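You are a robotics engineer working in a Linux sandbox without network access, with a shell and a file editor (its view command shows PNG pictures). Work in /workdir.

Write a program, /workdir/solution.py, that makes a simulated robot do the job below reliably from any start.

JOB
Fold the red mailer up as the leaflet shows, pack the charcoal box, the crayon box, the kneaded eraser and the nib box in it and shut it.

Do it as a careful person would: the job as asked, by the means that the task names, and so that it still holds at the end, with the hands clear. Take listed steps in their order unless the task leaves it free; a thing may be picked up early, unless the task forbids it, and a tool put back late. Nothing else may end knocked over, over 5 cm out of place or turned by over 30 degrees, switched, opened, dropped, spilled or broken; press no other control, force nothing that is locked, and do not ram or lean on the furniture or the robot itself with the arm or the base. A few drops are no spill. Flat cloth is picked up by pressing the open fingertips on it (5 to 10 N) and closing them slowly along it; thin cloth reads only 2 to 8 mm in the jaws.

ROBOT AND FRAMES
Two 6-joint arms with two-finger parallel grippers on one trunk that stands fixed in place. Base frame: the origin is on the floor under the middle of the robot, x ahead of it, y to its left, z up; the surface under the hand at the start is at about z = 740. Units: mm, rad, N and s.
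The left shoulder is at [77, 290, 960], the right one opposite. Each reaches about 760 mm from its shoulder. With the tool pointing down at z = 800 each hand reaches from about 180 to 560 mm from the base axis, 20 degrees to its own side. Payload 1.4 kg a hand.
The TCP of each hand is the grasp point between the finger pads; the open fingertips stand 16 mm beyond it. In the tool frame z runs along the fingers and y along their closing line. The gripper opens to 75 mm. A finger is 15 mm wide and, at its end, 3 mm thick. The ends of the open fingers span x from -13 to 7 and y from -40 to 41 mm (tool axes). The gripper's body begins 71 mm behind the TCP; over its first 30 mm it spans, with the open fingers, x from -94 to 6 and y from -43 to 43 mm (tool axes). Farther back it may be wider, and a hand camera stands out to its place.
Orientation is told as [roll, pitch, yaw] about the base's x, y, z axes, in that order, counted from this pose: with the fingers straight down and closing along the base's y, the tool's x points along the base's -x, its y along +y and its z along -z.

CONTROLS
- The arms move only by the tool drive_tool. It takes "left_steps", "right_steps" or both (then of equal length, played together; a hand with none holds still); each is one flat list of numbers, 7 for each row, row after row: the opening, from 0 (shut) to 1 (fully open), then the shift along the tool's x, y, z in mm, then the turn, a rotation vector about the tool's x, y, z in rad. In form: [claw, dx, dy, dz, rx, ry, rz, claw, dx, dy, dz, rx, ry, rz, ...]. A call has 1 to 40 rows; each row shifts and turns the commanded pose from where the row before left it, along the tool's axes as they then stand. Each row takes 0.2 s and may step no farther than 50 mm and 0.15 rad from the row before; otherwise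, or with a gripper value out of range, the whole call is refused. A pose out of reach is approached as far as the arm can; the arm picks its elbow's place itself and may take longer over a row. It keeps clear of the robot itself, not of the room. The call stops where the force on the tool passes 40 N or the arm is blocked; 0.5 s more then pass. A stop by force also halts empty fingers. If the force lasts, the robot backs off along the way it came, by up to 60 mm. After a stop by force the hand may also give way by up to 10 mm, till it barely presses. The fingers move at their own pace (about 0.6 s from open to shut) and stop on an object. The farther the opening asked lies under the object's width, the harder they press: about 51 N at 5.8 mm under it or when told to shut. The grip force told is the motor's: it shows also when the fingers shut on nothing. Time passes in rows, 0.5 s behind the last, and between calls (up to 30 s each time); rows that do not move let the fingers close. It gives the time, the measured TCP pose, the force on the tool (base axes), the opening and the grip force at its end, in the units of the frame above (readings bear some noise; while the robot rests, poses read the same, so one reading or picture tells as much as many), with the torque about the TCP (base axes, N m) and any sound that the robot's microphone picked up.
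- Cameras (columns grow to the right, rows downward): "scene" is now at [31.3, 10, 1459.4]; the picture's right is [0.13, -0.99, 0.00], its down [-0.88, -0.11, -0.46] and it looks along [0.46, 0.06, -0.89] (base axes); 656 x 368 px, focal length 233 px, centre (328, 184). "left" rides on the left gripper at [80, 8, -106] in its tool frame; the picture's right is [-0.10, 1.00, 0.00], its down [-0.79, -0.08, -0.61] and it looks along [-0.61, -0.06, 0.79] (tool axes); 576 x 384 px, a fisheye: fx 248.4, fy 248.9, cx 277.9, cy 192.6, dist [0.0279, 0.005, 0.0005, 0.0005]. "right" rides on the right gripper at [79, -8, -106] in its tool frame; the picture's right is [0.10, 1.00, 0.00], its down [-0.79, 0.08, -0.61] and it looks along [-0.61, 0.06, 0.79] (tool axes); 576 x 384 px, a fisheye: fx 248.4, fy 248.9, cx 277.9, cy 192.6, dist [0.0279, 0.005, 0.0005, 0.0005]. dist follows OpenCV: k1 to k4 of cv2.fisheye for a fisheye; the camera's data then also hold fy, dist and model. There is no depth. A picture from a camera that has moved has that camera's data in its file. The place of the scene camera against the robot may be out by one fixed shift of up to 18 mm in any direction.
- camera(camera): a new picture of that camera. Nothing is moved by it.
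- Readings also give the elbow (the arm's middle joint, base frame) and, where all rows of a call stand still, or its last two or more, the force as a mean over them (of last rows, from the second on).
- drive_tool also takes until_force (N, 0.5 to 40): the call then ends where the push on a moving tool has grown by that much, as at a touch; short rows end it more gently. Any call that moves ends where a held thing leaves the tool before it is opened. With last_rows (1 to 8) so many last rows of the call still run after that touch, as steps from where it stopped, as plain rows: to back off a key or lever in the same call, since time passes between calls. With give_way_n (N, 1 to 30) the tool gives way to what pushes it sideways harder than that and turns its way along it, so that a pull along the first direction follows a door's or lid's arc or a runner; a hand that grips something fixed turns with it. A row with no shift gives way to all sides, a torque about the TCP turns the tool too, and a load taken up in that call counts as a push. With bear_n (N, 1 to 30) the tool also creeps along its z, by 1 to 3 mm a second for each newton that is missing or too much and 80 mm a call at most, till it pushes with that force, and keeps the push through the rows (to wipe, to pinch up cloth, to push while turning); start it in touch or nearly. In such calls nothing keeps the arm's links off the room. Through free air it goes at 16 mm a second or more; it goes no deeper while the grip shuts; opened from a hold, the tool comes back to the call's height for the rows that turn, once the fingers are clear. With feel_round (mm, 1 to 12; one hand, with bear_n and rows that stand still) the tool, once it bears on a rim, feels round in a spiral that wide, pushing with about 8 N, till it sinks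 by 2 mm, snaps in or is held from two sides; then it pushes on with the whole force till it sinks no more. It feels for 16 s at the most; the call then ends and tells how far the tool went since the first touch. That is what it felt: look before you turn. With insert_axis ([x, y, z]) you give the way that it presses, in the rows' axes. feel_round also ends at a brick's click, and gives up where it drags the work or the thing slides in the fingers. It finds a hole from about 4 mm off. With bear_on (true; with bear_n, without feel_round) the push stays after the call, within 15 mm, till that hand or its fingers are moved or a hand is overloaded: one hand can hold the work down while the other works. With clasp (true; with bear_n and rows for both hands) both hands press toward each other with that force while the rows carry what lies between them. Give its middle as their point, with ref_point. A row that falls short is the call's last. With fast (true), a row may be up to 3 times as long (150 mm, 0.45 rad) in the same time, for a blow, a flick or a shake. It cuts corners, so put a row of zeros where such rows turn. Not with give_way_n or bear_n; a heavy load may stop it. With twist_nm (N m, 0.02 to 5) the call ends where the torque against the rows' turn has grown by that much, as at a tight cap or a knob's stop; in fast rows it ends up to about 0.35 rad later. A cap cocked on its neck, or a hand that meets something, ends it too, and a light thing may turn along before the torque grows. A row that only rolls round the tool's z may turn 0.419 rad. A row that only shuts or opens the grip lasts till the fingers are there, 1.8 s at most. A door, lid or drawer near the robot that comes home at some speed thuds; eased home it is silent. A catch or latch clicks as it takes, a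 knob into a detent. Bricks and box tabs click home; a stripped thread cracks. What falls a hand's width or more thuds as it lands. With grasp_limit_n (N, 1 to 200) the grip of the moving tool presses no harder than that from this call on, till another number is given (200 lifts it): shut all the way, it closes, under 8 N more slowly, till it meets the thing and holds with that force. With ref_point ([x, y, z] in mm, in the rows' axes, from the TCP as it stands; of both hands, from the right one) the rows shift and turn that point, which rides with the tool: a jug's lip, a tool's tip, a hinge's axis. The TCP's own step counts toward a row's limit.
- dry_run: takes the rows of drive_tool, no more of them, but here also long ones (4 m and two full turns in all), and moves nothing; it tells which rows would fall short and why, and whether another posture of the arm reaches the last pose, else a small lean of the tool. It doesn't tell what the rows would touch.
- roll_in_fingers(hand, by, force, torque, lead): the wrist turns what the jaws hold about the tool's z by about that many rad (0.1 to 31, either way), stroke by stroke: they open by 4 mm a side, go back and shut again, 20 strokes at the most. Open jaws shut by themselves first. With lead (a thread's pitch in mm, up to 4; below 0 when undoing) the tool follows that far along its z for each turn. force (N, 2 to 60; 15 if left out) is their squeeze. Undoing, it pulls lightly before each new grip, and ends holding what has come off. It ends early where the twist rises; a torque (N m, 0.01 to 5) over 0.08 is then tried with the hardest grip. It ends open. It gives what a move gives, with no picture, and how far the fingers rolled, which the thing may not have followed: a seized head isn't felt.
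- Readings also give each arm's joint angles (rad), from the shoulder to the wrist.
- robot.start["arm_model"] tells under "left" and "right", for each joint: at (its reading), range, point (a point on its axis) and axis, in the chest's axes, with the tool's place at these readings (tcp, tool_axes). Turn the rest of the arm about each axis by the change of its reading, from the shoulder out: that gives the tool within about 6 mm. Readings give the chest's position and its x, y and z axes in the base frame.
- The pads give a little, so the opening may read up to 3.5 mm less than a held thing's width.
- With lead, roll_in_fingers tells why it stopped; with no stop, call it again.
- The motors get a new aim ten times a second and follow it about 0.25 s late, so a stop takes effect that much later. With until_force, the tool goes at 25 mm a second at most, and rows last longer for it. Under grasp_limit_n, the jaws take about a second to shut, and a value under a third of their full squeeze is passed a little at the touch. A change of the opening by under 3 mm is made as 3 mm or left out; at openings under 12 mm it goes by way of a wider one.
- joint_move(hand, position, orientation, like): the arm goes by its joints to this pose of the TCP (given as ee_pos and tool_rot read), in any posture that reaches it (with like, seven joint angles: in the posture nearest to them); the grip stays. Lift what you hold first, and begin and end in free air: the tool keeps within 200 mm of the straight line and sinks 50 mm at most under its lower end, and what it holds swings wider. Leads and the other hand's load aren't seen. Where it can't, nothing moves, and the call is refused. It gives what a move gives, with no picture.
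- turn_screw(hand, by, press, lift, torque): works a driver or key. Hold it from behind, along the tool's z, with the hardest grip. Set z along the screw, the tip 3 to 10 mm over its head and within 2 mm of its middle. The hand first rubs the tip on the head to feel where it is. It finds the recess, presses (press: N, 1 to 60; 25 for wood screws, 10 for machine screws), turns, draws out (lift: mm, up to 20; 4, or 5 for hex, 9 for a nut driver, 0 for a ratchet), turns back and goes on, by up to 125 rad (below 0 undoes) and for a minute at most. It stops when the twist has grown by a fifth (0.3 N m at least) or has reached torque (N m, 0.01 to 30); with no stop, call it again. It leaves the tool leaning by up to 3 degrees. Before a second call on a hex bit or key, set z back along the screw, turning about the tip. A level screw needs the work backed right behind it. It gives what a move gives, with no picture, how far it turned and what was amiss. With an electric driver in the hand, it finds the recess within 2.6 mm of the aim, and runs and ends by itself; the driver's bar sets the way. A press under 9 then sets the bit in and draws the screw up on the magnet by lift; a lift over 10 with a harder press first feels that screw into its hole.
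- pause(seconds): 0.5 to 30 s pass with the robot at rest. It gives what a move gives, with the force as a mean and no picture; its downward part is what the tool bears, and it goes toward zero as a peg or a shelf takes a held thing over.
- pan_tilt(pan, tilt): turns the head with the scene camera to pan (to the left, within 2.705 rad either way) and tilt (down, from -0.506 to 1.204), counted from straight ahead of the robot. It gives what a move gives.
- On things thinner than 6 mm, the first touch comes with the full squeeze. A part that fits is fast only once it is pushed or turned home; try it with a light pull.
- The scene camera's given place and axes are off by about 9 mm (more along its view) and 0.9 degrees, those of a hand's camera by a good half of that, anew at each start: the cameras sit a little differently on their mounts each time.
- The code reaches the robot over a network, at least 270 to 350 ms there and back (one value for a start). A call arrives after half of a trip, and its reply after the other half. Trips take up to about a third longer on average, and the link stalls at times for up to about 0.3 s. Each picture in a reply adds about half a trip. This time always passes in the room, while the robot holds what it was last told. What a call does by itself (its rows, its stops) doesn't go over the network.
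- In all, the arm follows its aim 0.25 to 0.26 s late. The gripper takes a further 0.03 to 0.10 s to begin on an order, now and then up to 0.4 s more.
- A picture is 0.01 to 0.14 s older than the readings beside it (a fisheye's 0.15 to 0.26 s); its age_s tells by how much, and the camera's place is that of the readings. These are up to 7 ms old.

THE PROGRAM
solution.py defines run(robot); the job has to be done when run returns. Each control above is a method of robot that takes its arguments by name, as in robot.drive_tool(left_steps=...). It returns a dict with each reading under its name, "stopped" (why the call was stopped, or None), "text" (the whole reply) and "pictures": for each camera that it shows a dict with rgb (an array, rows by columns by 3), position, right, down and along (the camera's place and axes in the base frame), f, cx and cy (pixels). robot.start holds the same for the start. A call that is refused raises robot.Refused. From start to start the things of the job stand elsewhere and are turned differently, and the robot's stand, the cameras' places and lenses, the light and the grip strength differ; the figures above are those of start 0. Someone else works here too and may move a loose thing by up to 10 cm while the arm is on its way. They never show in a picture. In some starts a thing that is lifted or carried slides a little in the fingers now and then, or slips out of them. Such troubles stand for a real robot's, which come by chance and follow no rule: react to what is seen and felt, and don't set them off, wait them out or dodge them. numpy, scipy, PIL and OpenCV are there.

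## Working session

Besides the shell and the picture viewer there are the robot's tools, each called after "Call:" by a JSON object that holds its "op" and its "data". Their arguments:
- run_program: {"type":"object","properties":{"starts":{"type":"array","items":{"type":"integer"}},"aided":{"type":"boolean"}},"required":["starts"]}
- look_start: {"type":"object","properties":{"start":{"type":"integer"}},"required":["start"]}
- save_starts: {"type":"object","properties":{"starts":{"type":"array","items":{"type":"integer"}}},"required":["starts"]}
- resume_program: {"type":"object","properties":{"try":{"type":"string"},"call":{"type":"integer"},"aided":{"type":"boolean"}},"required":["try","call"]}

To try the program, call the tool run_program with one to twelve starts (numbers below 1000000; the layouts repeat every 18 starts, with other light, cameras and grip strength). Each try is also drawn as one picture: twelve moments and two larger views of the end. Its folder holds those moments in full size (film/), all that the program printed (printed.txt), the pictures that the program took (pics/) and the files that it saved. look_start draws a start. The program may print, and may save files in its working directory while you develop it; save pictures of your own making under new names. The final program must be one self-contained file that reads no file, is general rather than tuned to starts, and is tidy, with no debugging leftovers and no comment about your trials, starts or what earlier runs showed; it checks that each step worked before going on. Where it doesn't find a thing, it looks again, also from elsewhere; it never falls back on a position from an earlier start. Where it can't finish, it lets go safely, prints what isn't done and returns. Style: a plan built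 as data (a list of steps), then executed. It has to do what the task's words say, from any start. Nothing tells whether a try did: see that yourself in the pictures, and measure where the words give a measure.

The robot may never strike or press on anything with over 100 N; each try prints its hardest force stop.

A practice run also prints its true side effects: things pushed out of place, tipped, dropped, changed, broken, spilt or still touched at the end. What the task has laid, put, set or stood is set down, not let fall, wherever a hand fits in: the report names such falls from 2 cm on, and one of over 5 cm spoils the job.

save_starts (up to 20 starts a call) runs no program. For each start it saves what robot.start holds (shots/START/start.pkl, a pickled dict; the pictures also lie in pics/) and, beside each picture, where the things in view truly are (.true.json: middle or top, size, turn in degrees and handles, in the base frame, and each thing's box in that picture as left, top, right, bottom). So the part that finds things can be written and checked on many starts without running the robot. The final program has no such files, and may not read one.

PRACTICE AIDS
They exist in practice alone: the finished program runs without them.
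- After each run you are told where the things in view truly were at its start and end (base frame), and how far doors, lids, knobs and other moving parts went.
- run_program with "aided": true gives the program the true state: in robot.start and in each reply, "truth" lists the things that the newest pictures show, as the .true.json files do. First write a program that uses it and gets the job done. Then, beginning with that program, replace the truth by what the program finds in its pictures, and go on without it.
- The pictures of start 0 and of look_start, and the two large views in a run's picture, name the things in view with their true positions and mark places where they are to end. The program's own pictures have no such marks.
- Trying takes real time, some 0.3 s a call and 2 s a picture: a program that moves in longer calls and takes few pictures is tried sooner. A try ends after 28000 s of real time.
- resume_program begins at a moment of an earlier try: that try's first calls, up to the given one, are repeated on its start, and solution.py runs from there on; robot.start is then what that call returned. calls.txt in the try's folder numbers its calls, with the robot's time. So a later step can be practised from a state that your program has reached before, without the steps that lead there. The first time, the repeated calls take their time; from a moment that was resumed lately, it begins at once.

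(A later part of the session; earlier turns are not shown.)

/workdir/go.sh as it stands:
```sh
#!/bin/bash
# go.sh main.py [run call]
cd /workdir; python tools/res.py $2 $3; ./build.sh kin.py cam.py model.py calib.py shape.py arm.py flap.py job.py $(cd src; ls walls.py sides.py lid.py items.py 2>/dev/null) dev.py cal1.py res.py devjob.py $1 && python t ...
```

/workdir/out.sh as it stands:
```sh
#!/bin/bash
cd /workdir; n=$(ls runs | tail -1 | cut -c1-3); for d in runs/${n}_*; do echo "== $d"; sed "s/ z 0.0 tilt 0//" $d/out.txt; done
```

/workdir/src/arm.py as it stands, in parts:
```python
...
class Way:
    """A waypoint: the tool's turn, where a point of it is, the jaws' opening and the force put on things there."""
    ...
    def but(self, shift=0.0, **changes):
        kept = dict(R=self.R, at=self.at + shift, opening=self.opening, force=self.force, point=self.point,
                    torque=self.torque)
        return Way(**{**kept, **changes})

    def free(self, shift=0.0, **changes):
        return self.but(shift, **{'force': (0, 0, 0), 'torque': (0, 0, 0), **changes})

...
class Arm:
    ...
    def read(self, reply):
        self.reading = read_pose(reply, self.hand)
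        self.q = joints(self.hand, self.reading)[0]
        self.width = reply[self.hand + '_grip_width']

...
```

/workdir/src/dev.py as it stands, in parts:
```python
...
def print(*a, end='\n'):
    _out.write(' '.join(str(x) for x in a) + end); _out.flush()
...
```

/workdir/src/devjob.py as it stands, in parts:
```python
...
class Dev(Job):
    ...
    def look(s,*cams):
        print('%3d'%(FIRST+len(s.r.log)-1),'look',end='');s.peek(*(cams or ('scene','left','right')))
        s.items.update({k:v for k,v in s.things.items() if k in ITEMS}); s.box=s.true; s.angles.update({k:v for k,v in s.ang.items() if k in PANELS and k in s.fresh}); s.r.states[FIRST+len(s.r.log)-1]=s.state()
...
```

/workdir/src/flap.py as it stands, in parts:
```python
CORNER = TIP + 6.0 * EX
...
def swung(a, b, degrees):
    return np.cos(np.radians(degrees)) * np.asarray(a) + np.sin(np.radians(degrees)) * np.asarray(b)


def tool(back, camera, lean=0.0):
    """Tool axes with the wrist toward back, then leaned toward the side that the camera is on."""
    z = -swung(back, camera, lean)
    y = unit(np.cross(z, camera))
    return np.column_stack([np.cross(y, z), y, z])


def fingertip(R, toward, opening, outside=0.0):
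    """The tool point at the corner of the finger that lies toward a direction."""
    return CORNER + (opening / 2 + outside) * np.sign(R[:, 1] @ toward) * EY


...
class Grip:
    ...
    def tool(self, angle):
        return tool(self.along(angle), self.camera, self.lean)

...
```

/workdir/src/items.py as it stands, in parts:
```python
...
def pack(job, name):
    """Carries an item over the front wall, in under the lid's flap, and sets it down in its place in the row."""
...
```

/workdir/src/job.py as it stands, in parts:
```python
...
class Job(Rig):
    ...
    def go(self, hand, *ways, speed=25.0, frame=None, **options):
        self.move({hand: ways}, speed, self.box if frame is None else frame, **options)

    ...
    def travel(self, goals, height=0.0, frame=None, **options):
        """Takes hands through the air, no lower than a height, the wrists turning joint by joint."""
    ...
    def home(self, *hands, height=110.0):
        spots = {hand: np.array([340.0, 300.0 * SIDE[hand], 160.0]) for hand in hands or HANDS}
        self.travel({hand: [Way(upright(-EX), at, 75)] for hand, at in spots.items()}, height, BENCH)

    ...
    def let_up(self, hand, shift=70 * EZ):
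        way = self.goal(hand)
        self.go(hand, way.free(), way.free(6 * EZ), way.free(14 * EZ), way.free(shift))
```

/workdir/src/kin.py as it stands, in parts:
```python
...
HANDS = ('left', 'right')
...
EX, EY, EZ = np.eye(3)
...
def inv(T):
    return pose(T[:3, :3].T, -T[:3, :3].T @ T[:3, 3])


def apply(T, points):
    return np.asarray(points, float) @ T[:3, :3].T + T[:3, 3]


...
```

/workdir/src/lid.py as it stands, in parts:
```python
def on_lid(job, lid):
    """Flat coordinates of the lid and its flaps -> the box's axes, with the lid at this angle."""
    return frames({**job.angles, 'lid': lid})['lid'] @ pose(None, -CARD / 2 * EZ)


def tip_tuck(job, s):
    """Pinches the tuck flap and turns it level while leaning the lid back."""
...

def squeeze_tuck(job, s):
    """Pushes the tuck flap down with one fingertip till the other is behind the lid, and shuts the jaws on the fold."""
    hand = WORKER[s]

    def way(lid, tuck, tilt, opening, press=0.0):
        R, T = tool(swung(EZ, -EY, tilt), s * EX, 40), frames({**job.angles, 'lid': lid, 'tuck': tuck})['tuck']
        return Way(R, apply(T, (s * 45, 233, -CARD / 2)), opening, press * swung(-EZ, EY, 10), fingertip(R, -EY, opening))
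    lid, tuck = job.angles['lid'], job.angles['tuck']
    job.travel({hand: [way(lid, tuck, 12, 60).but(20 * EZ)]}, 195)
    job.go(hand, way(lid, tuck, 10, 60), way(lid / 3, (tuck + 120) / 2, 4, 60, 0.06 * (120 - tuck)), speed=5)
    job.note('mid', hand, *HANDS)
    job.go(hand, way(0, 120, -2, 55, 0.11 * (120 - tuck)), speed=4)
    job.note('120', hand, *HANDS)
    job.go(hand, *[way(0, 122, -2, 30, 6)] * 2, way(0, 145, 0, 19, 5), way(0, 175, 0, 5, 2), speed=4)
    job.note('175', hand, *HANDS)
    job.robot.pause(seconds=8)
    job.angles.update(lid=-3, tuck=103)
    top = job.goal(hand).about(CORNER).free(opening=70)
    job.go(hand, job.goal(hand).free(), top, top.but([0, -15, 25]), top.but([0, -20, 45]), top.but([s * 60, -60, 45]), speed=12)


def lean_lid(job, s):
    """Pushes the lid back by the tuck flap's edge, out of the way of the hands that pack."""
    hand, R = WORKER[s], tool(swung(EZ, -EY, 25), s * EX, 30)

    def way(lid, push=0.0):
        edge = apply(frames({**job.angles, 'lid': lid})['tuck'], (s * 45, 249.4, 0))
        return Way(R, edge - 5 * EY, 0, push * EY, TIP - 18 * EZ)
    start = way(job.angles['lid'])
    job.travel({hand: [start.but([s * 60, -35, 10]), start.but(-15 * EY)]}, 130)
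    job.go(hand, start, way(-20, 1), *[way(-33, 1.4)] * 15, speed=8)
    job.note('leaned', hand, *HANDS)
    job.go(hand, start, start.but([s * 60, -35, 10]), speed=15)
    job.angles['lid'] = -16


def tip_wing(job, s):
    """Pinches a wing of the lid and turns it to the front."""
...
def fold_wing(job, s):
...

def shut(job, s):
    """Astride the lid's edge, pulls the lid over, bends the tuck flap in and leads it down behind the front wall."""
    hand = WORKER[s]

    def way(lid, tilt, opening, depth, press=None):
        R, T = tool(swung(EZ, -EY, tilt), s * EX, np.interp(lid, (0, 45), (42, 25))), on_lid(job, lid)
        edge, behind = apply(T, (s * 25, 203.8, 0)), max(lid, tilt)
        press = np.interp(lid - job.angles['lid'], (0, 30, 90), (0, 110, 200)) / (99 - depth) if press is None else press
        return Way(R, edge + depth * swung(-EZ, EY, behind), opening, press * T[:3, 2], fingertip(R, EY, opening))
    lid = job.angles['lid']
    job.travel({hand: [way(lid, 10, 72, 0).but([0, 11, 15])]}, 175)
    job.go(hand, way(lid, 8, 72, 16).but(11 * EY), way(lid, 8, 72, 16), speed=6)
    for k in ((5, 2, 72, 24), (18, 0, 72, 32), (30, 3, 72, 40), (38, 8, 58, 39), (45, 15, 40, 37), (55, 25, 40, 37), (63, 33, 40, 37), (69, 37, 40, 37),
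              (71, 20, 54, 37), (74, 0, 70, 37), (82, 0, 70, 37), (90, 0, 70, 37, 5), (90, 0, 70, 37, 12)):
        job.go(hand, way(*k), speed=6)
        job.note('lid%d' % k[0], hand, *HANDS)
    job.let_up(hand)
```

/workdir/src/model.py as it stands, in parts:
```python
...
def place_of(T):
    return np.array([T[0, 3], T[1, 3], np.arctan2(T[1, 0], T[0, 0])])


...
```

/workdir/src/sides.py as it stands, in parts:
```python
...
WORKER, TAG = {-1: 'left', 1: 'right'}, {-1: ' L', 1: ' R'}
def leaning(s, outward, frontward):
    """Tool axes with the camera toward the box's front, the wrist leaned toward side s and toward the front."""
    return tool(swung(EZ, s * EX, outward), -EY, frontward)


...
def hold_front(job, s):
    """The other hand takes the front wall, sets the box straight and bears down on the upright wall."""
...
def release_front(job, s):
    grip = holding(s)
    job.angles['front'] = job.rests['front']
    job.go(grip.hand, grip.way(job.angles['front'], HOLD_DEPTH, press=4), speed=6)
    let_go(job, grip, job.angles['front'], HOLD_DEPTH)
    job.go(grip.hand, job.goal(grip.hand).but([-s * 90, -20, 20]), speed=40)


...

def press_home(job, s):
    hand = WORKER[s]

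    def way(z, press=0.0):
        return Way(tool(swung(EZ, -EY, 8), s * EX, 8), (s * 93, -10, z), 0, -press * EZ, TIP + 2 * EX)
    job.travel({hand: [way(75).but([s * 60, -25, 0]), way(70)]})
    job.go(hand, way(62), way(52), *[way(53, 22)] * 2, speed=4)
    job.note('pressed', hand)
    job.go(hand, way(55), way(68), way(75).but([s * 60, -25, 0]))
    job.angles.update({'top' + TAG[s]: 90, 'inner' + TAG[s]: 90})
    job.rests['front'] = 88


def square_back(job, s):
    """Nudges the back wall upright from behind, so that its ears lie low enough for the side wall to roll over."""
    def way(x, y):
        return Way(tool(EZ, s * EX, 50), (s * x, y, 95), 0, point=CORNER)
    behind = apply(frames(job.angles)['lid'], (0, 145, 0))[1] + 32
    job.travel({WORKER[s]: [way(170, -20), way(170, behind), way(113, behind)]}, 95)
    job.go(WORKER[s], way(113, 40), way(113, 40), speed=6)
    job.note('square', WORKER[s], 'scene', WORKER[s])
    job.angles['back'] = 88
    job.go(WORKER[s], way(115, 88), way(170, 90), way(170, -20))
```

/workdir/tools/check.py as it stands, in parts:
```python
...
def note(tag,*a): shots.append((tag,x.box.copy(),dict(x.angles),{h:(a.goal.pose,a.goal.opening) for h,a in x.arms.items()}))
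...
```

View /workdir/pics/t.png

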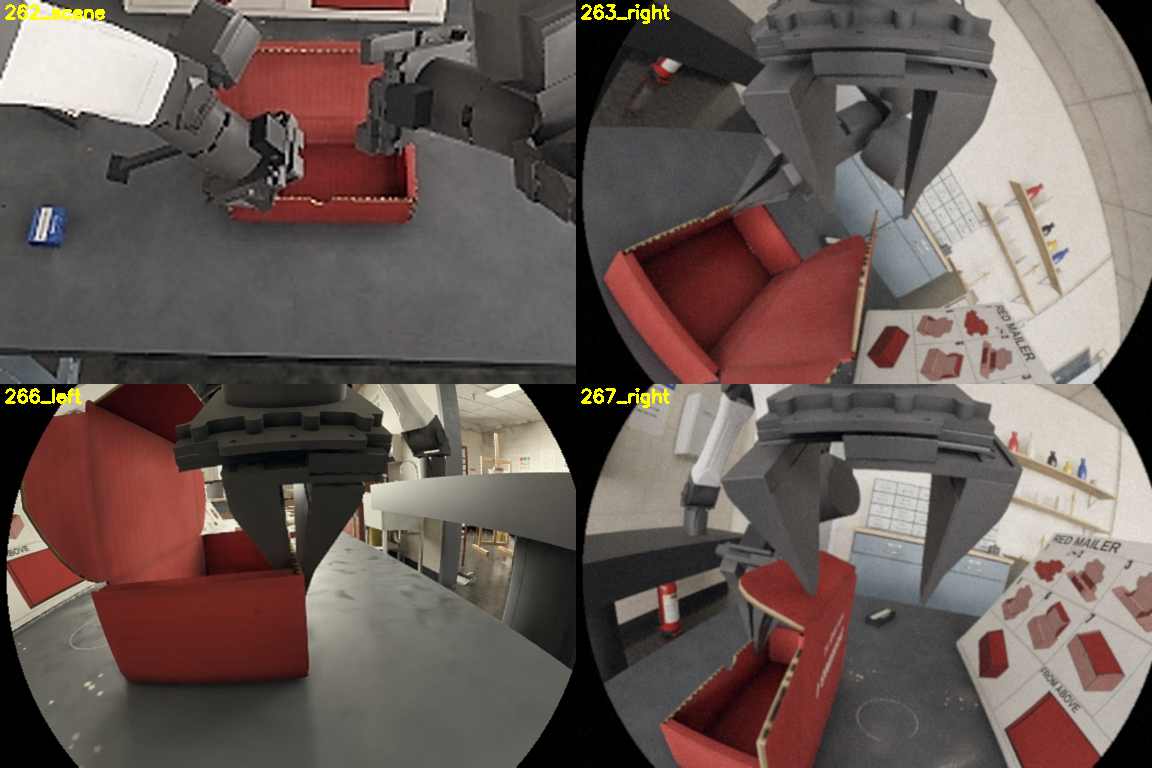

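```bash
cd /workdir; python - <<'EOF'
p='/workdir/src/sides.py';t=open(p).read()
a=t.index("def press_home");b=t.index("def square_back")
t=t[:a]+'''def press_home(job, s):
    hand = WORKER[s]

    def way(z, press=0.0):
        return Way(leaning(s, 0, 34), (s * 92, -16, z), 0, -press * EZ, CORNER)
    job.go(hand, *[way(72)] * 3, way(62), way(53), *[way(54, 23)] * 2, speed=4)
    job.note('pressed', hand)
    job.go(hand, way(56), way(68), way(75).but([s * 60, -20, 0]))
    job.angles.update({'top' + TAG[s]: 90, 'inner' + TAG[s]: 90})
    job.rests['front'] = 88


'''+t[b:]
open(p,'w').write(t)
p='/workdir/src/lid.py';t=open(p).read()
a=t.index("def squeeze_tuck");b=t.index("def lean_lid")
t=t[:a]+t[b:]
a=t.index("def shut")
t=t[:a]+'''def shut(job, s):
    """Astride the lid's edge, pulls the lid over, bends the tuck flap in and leads it down behind the front wall."""
    hand, lid, tuck = WORKER[s], job.angles['lid'], job.angles['tuck']

    def way(lid, tilt, opening, depth, moment=0.0, squeeze=0.0):
        R, T = tool(swung(EZ, -EY, tilt), s * EX, np.interp(lid, (-5, 35), (42, 15))), on_lid(job, lid)
        edge, behind = apply(T, (s * 15, 203.8, 0)), max(lid, tilt)
        return Way(R, edge + depth * swung(-EZ, EY, behind), opening,
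                   moment / (99 - depth) * T[:3, 2] + squeeze * swung(EY, EZ, tilt), fingertip(R, EY, opening))

    def rolled(lid, angle, skew):
        across, deep = 45.6 * swung(-EY, EX, angle + skew)[:2]
        slope, squeeze = np.radians(skew), min(200, 3.6 * (angle - tuck)) / max(deep, 10)
        return way(lid, lid - skew, across + (deep + 10) * np.tan(slope) + 3, (deep + 10) / np.cos(slope),
                   130 + squeeze * (99 * np.cos(slope) - deep), squeeze)
    job.travel({hand: [way(lid, 10, 74, 0).but([0, 11, 40])]}, 195)
    job.go(hand, way(lid, 8, 74, 16).but(11 * EY), way(lid, 8, 74, 16), speed=6)
    for k in ((5, 2, 74, 22, 60), (20, 0, 74, 28, 100), (35, 0, 74, 33, 130), (45, 0, 74, 35, 150)):
        job.go(hand, way(*k), speed=6)
        job.note('lid%d' % k[0], hand, *HANDS)
    for k in ((45, 80, 36), (43, 100, 26), (41, 120, 16), (39, 140, 8), (37, 168, 3)):
        job.go(hand, rolled(*k), speed=4)
        job.note('roll%d' % k[1], hand, *HANDS)
    job.robot.pause(seconds=4)
    for k in ((38, 30, 20, 36, 60), (45, 18, 38, 36, 110), (55, 26, 38, 36, 150), (63, 33, 38, 36, 170), (69, 37, 38, 36, 180),
              (71, 20, 54, 37, 180), (74, 0, 70, 37, 190), (82, 0, 70, 37, 200), (90, 0, 70, 37, 300), (90, 0, 70, 37, 700)):
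        job.go(hand, way(*k), speed=6)
        job.note('lid%d' % k[0], hand, *HANDS)
    job.let_up(hand)
'''
open(p,'w').write(t)
EOF
cat > src/m5.py <<'EOF'
def main(job):
    press_home(job,1);job.look('scene','right');job.angles['back']=90
    tip_tuck(job,1);job.look('scene','right')
    tip_wing(job,1);job.look('right');fold_wing(job,1);job.home('right');job.look()
    release_front(job,1);job.home('left');job.look()
    hold_front(job,-1);job.look('right','scene')
    tip_wing(job,-1);job.look('left');fold_wing(job,-1);job.home('left');job.look()
    release_front(job,-1);job.home('right');job.look()
    for name in ('kneaded eraser','nib box','charcoal box','crayon box'):
        pack(job,name);job.home();job.look();print(name,(place_of(inv(job.box)@job.items[name])*[1,1,57.3]).round(0))
    shut(job,1);job.home('right');job.look()
EOF
./go.sh m5.py 58 196 | grep -v "LID.*\(shut\|_\)"; FAR=600 python tools/check.py | grep -v LID
```

```text
ok 87 calls 251 s
44 pack:766/pick:732 ['right'] arms 99 upper upper stand 99 upper low 77 f-2 room 0.37 far -6
45 pack:766/pick:737 ['right'] arms 99 upper upper stand 99 upper low 32 f-2 room 0.56 far -6
ok 87 calls 252 s
```

Call:
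{"op": "resume_program", "data": {"try": "058_start1", "call": 196, "aided": true}}

```text
start 1: the program ran to its end; ended at 833 s after 201 calls; force stops 0; side effects: none; picture: runs/065_start1/film.png
truly, at the start (base frame, mm): red mailer middle [377.0, 3.0, 741.0], turned -87.0 degrees; charcoal box middle [542.0, 316.0, 748.0], turned -117.0 degrees; red mailer inside top [381.0, 3.0, 743.0], turned -87.0 degrees; crayon box middle [357.0, -305.0, 748.0], turned -44.0 degrees; kneaded eraser middle [378.0, 283.0, 748.0], turned 107.0 degrees; nib box middle [585.0, -254.0, 748.0], turned 97.0 degrees; red mailer right front ear middle [306.0, -118.0, 741.0], turned to -0.0 degrees (shut 90.0, open 0.0); red mailer left front ear middle [295.0, 117.0, 741.0], turned to -0.0 degrees (shut 90.0, open 0.0); red mailer left wall top middle [370.0, 158.0, 741.0], turned to -0.0 degrees (shut 90.0, open 0.0); red mailer left inner wall middle [368.0, 187.0, 741.0], turned to 0.0 degrees (shut 90.0, open 0.0); red mailer left outer wall middle [371.0, 128.0, 741.0], turned to -0.0 degrees (shut 90.0, open 0.0); red mailer right outer wall middle [383.0, -122.0, 741.0], turned to -0.0 degrees (shut 90.0, open 0.0); red mailer right wall top middle [384.0, -152.0, 741.0], turned to -0.0 degrees (shut 90.0, open 0.0); red mailer right inner wall middle [386.0, -180.0, 741.0], turned to 0.0 degrees (shut 90.0, open 0.0); red mailer front wall middle [299.0, -1.0, 741.0], turned to 0.0 degrees (shut 90.0, open 0.0); red mailer left back ear middle [448.0, 124.0, 741.0], turned to 0.0 degrees (shut 90.0, open 0.0)
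truly, at the end (base frame, mm): red mailer middle [382.0, -12.0, 741.0], turned -93.0 degrees; charcoal box middle [389.0, 5.0, 751.0], turned 177.0 degrees; red mailer inside top [386.0, -12.0, 743.0], turned -93.0 degrees; crayon box middle [388.0, -40.0, 751.0], turned -2.0 degrees; kneaded eraser middle [390.0, 49.0, 751.0], turned 176.0 degrees; nib box middle [412.0, -165.0, 748.0], turned -15.0 degrees; red mailer right lid wing middle [402.0, -100.0, 841.0], turned to 91.4 degrees (shut 90.0, open 0.0); red mailer right wall top middle [378.0, -107.0, 794.0], turned to 93.9 degrees (shut 90.0, open 0.0); red mailer left lid wing middle [410.0, 73.0, 841.0], turned to 91.2 degrees (shut 90.0, open 0.0); red mailer right outer wall middle [378.0, -111.0, 768.0], turned to 89.5 degrees (shut 90.0, open 0.0); red mailer left wall top middle [386.0, 83.0, 795.0], turned to 82.9 degrees (shut 90.0, open 0.0); red mailer right inner wall middle [378.0, -104.0, 768.0], turned to 85.4 degrees (shut 90.0, open 0.0); red mailer left outer wall middle [386.0, 86.0, 768.0], turned to 89.5 degrees (shut 90.0, open 0.0); red mailer left inner wall middle [386.0, 79.0, 770.0], turned to 96.2 degrees (shut 90.0, open 0.0); red mailer tuck flap middle [394.0, -13.0, 899.0], turned to 65.0 degrees (shut 90.0, open 0.0); red mailer lid middle [425.0, -14.0, 844.0], turned to 9.1 degrees (shut 90.0, open 0.0)
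truly, parts that move: red mailer right front ear turns from 90 (shut) to 0 (open) degrees: -0 at the start, -0 to 90 on the way, 89.4 at the end; red mailer left front ear turns from 90 (shut) to 0 (open) degrees: -0 at the start, -0 to 89.4 on the way, 89.4 at the end; red mailer left wall top turns from 90 (shut) to 0 (open) degrees: -0 at the start, -0 to 82.9 on the way, 82.9 at the end; red mailer left inner wall turns from 90 (shut) to 0 (open) degrees: 0 at the start, 0 to 96.2 on the way, 96.2 at the end; red mailer left outer wall turns from 90 (shut) to 0 (open) degrees: -0 at the start, -0 to 89.5 on the way, 89.5 at the end; red mailer right outer wall turns from 90 (shut) to 0 (open) degrees: -0 at the start, -0 to 90.5 on the way, 89.5 at the end; red mailer right wall top turns from 90 (shut) to 0 (open) degrees: -0 at the start, -0 to 94 on the way, 93.9 at the end; red mailer right inner wall turns from 90 (shut) to 0 (open) degrees: 0 at the start, 0 to 99.1 on the way, 85.4 at the end
```

```bash
cd /workdir; ./out.sh | grep -v "over\|down\|find\|^\["
```

```text
== runs/065_start1
197 pressed r [ 97.9 -15.9  55.1] goal [ 92. -16.  54.] F [ -0.4   0.4 -24.4] w 0.0  | box [-1.  1. -0.] {'inner R': 85.2, 'top R': 94.0}
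199 look  | box [-1.  1. -0.] z 1.0 tilt 0 {}
203 pinch r [ 51.4  42.5 176.3] goal [ 50.   42.5 179.6] F [-0.1  0.1 -0.3] w 2.2  | box [ 0.  0. -0.] z 1.0 tilt 0 {'tuck': 19.0}
205 tipped r [ 52.7  86.4 144. ] goal [ 50.   84.5 139.9] F [-0.2  3.7 -1.7] w 1.9  | box [ 0.  0. -0.] {'tuck': 109.3, 'lid': -26.3, 'back': 84.8}
208 look  | box [ 0.  0. -0.] z 1.0 tilt 0 {'tuck': 62.2, 'lid': -11.5, 'back': 89.2}
212 pinch r [117.2  54.8 102. ] goal [115.4  57.4 106. ] F [-0.4 -0.1 -0.3] w 2.2  | box [ 0.  0. -0.] z 1.0 tilt 0 {'wing R': 12.2}
214 tipped r [ 81.5  32.4 107.1] goal [ 81.8  35.3 110.8] F [ 0.6 -0.9  1.6] w 2.2  | box [ 0.  0. -0.] z 1.0 tilt 0 {'wing R': 99.4}
216 look  | box [ 0.  0. -0.] z 1.0 tilt 0 {'wing R': 54.0}
219 wing r [ 61.6  59.8 101.8] goal [ 56.9  58.1 102.2] F [-2.9  5.  -2.1] w 0.0  | box [ 0.  0. -0.] {'lid': -18.8, 'wing R': 156.9}
223 look  | box [ 0.  0. -0.] z 1.0 tilt 0 {'lid': -12.2}
231 look  | box [ 0. -2. -0.] {'wing R': 91.6}
238 look  | box [-0. -2.  1.] z 1.0 tilt 0 {}
242 pinch l [-116.1   53.6   99.3] goal [-115.4   57.   106. ] F [-0.7 -0.9  0.6] w 2.2  | box [-1. -1. -0.] z 1.0 tilt 0 {'wing L': 12.6}
244 tipped l [-83.5  31.  104.3] goal [-81.8  34.9 110.8] F [-0.6 -0.9  1. ] w 2.2  | box [-1. -1. -0.] z 1.0 tilt 0 {'wing L': 99.7}
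246 look  | box [-1. -1. -0.] z 1.0 tilt 0 {'wing L': 54.2}
249 wing l [-62.3  59.9 102. ] goal [-56.9  57.7 102.2] F [ 2.4  3.9 -1.6] w 0.0  | box [ 0.  1. -0.] {'lid': -18.0, 'wing L': 156.5}
253 look  | box [ 0.  1. -0.] z 1.0 tilt 0 {'lid': -12.2}
261 look  | box [ 0. -1. -0.] {'wing L': 91.4}
278 look  | box [ 1.  1. -0.] {}
kneaded eraser [-60.   3. -90.]
TEXT ['stopped in row 6 (right hand): the held thing left the tool; the commanded pose is now the measured one']
295 look  | box [ 0.  0. -0.] {}
nib box [159. -31.  75.]
312 look  | box [ 0.  0. -0.] {}
charcoal box [-17.   6. -91.]
329 look  | box [ 0.  0. -0.] {}
crayon box [27.  5. 91.]
335 lid5 r [ 13.6  48.  130.9] goal [ 15.   48.5 131.6] F [ 0.4 -0.8 -0.1] w 74.7  | box [ -2. -15.  -0.] {'lid': -6.3}
338 lid20 r [ 15.3  34.2 129.7] goal [ 15.   30.7 122.4] F [-0.3 -1.3 -2.2] w 74.7  | box [ -4. -24.  -1.] {}
341 lid35 r [ 17.    5.  102.5] goal [ 15.   16.7 110.3] F [ 0.1 -0.6  0.1] w 74.7  | box [ -6. -51.  -2.] {}
344 lid45 r [17.6 -1.8 94.6] goal [ 15.    8.9 101.9] F [ 0.1 -0.7 -0.1] w 74.7  | box [ -5. -56.  -2.] {'tuck': 64.0}
347 roll80 r [18.   0.5 90.9] goal [ 15.   10.4 100.4] F [-0.   0.3 -2.2] w 65.9  | box [ -5. -61.  -2.] {'tuck': 78.6}
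350 roll100 r [16.8  3.3 90.3] goal [15.  14.7 99. ] F [ 0.3  0.1 -2.2] w 57.7  | box [ -5. -61.  -2.] {'tuck': 87.5, 'lid': -0.9}
353 roll120 r [16.5  2.5 88.3] goal [15.  18.6 97.6] F [ 0.   1.1 -4. ] w 47.0  | box [ -5. -61.  -2.] {'tuck': 95.7, 'lid': 5.0}
356 roll140 r [17.4  8.1 88.9] goal [15.  23.  95.2] F [-0.3  1.3 -4.5] w 42.5  | box [ -5. -62.  -2.] {'tuck': 104.5}
359 roll168 r [16.1  8.4 85.5] goal [15.  28.1 91.4] F [-0.4  2.1 -5.9] w 42.2  | box [ -6. -61.  -1.] {'tuck': 110.0, 'lid': 1.8}
363 lid38 r [14.8  1.1 93.3] goal [ 15.   15.7 106. ] F [0.1 0.6 0.4] w 41.8  | box [ -6. -53.  -0.] z 5.0 tilt 5 {'tuck': 101.1}
366 lid45 r [16.3 -3.4 89.9] goal [ 15.    9.6 101.2] F [ 0.3 -0.4  0. ] w 41.8  | box [ -4. -54.  -0.] z 3.0 tilt 3 {'tuck': 88.3, 'lid': 3.8}
369 lid55 r [17.4 -7.2 84.4] goal [15.   2.2 93. ] F [-0.  -0.4 -0.7] w 41.4  | box [ -4. -54.  -0.] {'lid': 14.9}
372 lid63 r [17.7 -6.6 86.1] goal [15.  -2.7 85.7] F [-0.4  0.1 -3.1] w 41.4  | box [ -4. -54.  -0.] {'tuck': 90.8, 'lid': 20.6}
375 lid69 r [16.8 -5.5 87.3] goal [15.  -5.7 79.8] F [-0.8  1.4 -5.9] w 41.4  | box [ -5. -54.  -0.] {'tuck': 92.8, 'lid': 24.2}
378 lid71 r [16. -8. 78.] goal [15.  -5.6 77.4] F [-0.3  0.3 -5.2] w 54.8  | box [ -5. -53.   1.] {'lid': 15.7}
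381 lid74 r [14.9 -0.6 78.8] goal [15.  -6.7 74.3] F [-0.3 -1.5 -4.3] w 69.6  | box [ -3. -52.   4.] {'tuck': 89.0, 'lid': 2.0}
384 lid82 r [16.6  4.5 79.2] goal [15.  -8.9 65.9] F [-0.9 -0.4 -8.1] w 69.6  | box [ -3. -52.   4.] z 3.0 tilt 3 {'lid': 6.5}
387 lid90 r [14.2  9.5 78.8] goal [15.  -9.9 57.3] F [ -0.8  -0.2 -10.9] w 69.6  | box [ -4. -51.   4.] z 9.0 tilt 10 {'lid': 15.5}
390 lid90 r [14.1  9.8 79.5] goal [15.  -9.9 57.3] F [ -1.1  -0.1 -17.3] w 69.6  | box [ -4. -51.   4.] z 10.0 tilt 10 {}
394 look  | box [  6. -61.  -3.] {'tuck': 65.0, 'lid': 9.1}
```

```bash
cd /workdir; python - <<'EOF'
p='/workdir/src/lid.py';t=open(p).read()
t=t.replace("def shut(",'''def hold_side(job, s):
    """Bears down on a side wall, the fingertips astride its outer edge."""
    way = Way(leaning(s, 38, 20), (s * 100.5, -30, 50), 16, -8 * EZ, CORNER)
    job.travel({WORKER[s]: [way.free([s * 30, 0, 35]), way.free(15 * EZ)]}, 80)
    job.go(WORKER[s], way.free(-2 * EZ), way, speed=4)
    job.note('hold', WORKER[s])


def shut(''')
open(p,'w').write(t)
EOF
cat > src/m6.py <<'EOF'
def main(job):
    hold_side(job,-1);shut(job,1);job.let_up('left',np.array([-30,0,35]));job.home();job.look()
EOF
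./go.sh m6.py 65 329 | grep -v "LID right.*\(shut\|_\)"; FAR=600 python tools/check.py | grep -v LID
```

```text
ok 26 calls 53 s
ok 26 calls 53 s
```

Call:
{"op": "resume_program", "data": {"try": "065_start1", "call": 329, "aided": true}}

```text
start 1: the program ran to its end; ended at 843 s after 71 calls; force stops 0; side effects: kit nibs was dropped, not set down; nib box was let fall 8 cm into its place; picture: runs/066_start1/film.png
truly, at the start (base frame, mm): red mailer middle [377.0, 3.0, 741.0], turned -87.0 degrees; charcoal box middle [542.0, 316.0, 748.0], turned -117.0 degrees; red mailer inside top [381.0, 3.0, 743.0], turned -87.0 degrees; crayon box middle [357.0, -305.0, 748.0], turned -44.0 degrees; kneaded eraser middle [378.0, 283.0, 748.0], turned 107.0 degrees; nib box middle [585.0, -254.0, 748.0], turned 97.0 degrees; red mailer right front ear middle [306.0, -118.0, 741.0], turned to -0.0 degrees (shut 90.0, open 0.0); red mailer left front ear middle [295.0, 117.0, 741.0], turned to -0.0 degrees (shut 90.0, open 0.0); red mailer left wall top middle [370.0, 158.0, 741.0], turned to -0.0 degrees (shut 90.0, open 0.0); red mailer left inner wall middle [368.0, 187.0, 741.0], turned to 0.0 degrees (shut 90.0, open 0.0); red mailer left outer wall middle [371.0, 128.0, 741.0], turned to -0.0 degrees (shut 90.0, open 0.0); red mailer right outer wall middle [383.0, -122.0, 741.0], turned to -0.0 degrees (shut 90.0, open 0.0); red mailer right wall top middle [384.0, -152.0, 741.0], turned to -0.0 degrees (shut 90.0, open 0.0); red mailer right inner wall middle [386.0, -180.0, 741.0], turned to 0.0 degrees (shut 90.0, open 0.0); red mailer front wall middle [299.0, -1.0, 741.0], turned to 0.0 degrees (shut 90.0, open 0.0);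 red mailer left back ear middle [448.0, 124.0, 741.0], turned to 0.0 degrees (shut 90.0, open 0.0)
truly, at the end (base frame, mm): red mailer middle [416.0, 17.0, 741.0], turned -99.0 degrees; charcoal box middle [423.0, 32.0, 751.0], turned 169.0 degrees; red mailer inside top [420.0, 16.0, 743.0], turned -99.0 degrees; crayon box middle [418.0, -8.0, 751.0], turned -9.0 degrees; kneaded eraser middle [429.0, 75.0, 751.0], turned 171.0 degrees; nib box middle [413.0, -161.0, 748.0], turned -18.0 degrees; red mailer left lid wing middle [444.0, 100.0, 835.0], turned to 91.2 degrees (shut 90.0, open 0.0); red mailer left wall top middle [431.0, 111.0, 795.0], turned to 83.6 degrees (shut 90.0, open 0.0); red mailer left outer wall middle [431.0, 114.0, 768.0], turned to 89.5 degrees (shut 90.0, open 0.0); red mailer left inner wall middle [430.0, 107.0, 770.0], turned to 95.6 degrees (shut 90.0, open 0.0); red mailer right lid wing middle [417.0, -71.0, 835.0], turned to 91.5 degrees (shut 90.0, open 0.0); red mailer right wall top middle [401.0, -78.0, 794.0], turned to 93.9 degrees (shut 90.0, open 0.0); red mailer right outer wall middle [401.0, -81.0, 768.0], turned to 89.5 degrees (shut 90.0, open 0.0); red mailer right inner wall middle [402.0, -74.0, 768.0], turned to 85.3 degrees (shut 90.0, open 0.0); red mailer tuck flap middle [408.0, 18.0, 891.0], turned to 59.2 degrees (shut 90.0, open 0.0); red mailer front wall middle [365.0, 24.0, 768.0], turned to 90.2 degrees (shut 90.0, open 0.0)
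truly, parts that move: red mailer right front ear turns from 90 (shut) to 0 (open) degrees: -0 at the start, -0 to 90 on the way, 89.4 at the end; red mailer left front ear turns from 90 (shut) to 0 (open) degrees: -0 at the start, -0 to 89.4 on the way, 89.4 at the end; red mailer left wall top turns from 90 (shut) to 0 (open) degrees: -0 at the start, -0 to 83.6 on the way, 83.6 at the end; red mailer left inner wall turns from 90 (shut) to 0 (open) degrees: 0 at the start, 0 to 96.2 on the way, 95.6 at the end; red mailer left outer wall turns from 90 (shut) to 0 (open) degrees: -0 at the start, -0 to 89.5 on the way, 89.5 at the end; red mailer right outer wall turns from 90 (shut) to 0 (open) degrees: -0 at the start, -0 to 90.5 on the way, 89.5 at the end; red mailer right wall top turns from 90 (shut) to 0 (open) degrees: -0 at the start, -0 to 94 on the way, 93.9 at the end; red mailer right inner wall turns from 90 (shut) to 0 (open) degrees: 0 at the start, 0 to 99.1 on the way, 85.3 at the end
```

```bash
cd /workdir; ./out.sh
```

```text
== runs/066_start1
331 hold l [-101.   -31.9   45.1] goal [-100.5  -30.    50. ] F [-0.5 -0.3 -7.2] w 16.3  | box [-7. -1. -0.] {}
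335 lid5 r [  9.2  50.9 131.5] goal [ 15.   48.5 131.6] F [ 0.2 -1.6  1.2] w 74.7  | box [-7. -1. -0.] {'lid': -1.7}
338 lid20 r [  8.   34.  123.5] goal [ 15.   30.7 122.4] F [-0.3 -1.6 -1.7] w 74.7  | box [-7. -2. -1.] {'lid': 9.2}
341 lid35 r [ 11.5  25.8 113.8] goal [ 15.   16.7 110.3] F [-0.4 -1.8 -4.9] w 74.7  | box [-6. -7. -3.] {'lid': 14.7, 'back': 91.5}
344 lid45 r [ 11.3  23.2 108.6] goal [ 15.    8.9 101.9] F [-0.4 -2.4 -5.5] w 75.1  | box [-6. -7. -3.] {'lid': 17.7}
347 roll80 r [ 11.   22.9 103.4] goal [ 15.   10.4 100.4] F [-0.5 -0.4 -7.3] w 66.2  | box [ -6. -10.  -5.] {}
350 roll100 r [11.8 23.2 99.1] goal [15.  14.7 99. ] F [-0.2 -1.  -5.6] w 58.5  | box [ -5. -11.  -5.] {}
353 roll120 r [12.2 19.5 95.2] goal [15.  18.6 97.6] F [-0.4  0.4 -7. ] w 46.6  | box [ -5. -14.  -6.] {'lid': 23.7}
356 roll140 r [ 9.6 12.9 95.6] goal [15.  23.  95.2] F [ -1.1   4.3 -10.6] w 38.1  | box [ -5. -14.  -7.] {'tuck': 54.4, 'lid': 27.9}
359 roll168 r [12.7 13.3 95.2] goal [15.  28.1 91.4] F [ -1.6   5.8 -12.3] w 37.7  | box [ -5. -14.  -7.] {'tuck': 60.7, 'lid': 23.9}
363 lid38 r [ 11.5  13.8 106.5] goal [ 15.   15.7 106. ] F [-1.2  3.1 -8. ] w 34.4  | box [ -5. -14.  -7.] {'tuck': 41.3}
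366 lid45 r [  7.9  15.8 104.7] goal [ 15.    9.6 101.2] F [-0.1 -0.1 -5.3] w 38.1  | box [ -5. -14.  -7.] {'tuck': 47.6, 'lid': 20.3}
369 lid55 r [ 9.7 12.1 98.8] goal [15.   2.2 93. ] F [-0.2 -1.3 -4.3] w 38.1  | box [ -5. -14.  -7.] {'tuck': 49.5, 'lid': 28.6}
372 lid63 r [ 9.1  6.5 95.2] goal [15.  -2.7 85.7] F [-0.4 -0.  -6. ] w 38.1  | box [ -5. -14.  -7.] {'lid': 36.2}
375 lid69 r [ 8.3  4.5 91.5] goal [15.  -5.7 79.8] F [-0.8  1.  -6.9] w 38.5  | box [ -5. -14.  -7.] {'tuck': 51.3, 'lid': 40.4}
378 lid71 r [ 6.7 10.4 89.8] goal [15.  -5.6 77.4] F [-0.3 -0.5 -7.3] w 54.0  | box [ -5. -14.  -7.] {'tuck': 58.4, 'lid': 33.6}
381 lid74 r [ 8.3 15.8 87.4] goal [15.  -6.7 74.3] F [-0.4 -2.1 -7.1] w 70.3  | box [ -5. -14.  -7.] {'tuck': 61.0, 'lid': 26.1}
384 lid82 r [ 7.  19.6 86.9] goal [15.  -8.9 65.9] F [-0.8 -1.2 -9.5] w 70.3  | box [ -5. -14.  -7.] {'tuck': 66.1}
387 lid90 r [ 8.9 25.2 80.3] goal [15.  -9.9 57.3] F [ -0.9  -1.5 -10.3] w 70.3  | box [ -5. -14.  -7.] {'tuck': 76.8}
390 lid90 r [ 9.  26.8 75.3] goal [15.  -9.9 57.3] F [ -0.8  -2.4 -13.2] w 70.7  | box [ -5. -14.  -7.] {'tuck': 79.7}
TEXT ['stopped in row 8 (right hand): the held thing left the tool; the commanded pose is now the measured onetime_s: 833.3']
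TEXT ['stopped in row 7 (left hand): the held thing left the tool; the commanded pose is now the measured one']
397 look  | box [-23. -27.  -9.] {'tuck': 59.2}
```

```bash
cd /workdir; python tools/mont.py 66 3 0.9 0:9:1 >/dev/null; python - <<'EOF'
import cv2
im=cv2.imread('/workdir/pics/t.png');h=im.shape[0]//3;w=im.shape[1]//3
import numpy as np
cv2.imwrite('/workdir/pics/t.png',np.hstack([im[:h,:w],im[2*h:3*h,w:3*w]]))
EOF
grep -n "left the tool" runs/065_start1/calls.txt | head; sed -n 1,3p runs/065_start1/printed.txt
```

```text
(no output)
```

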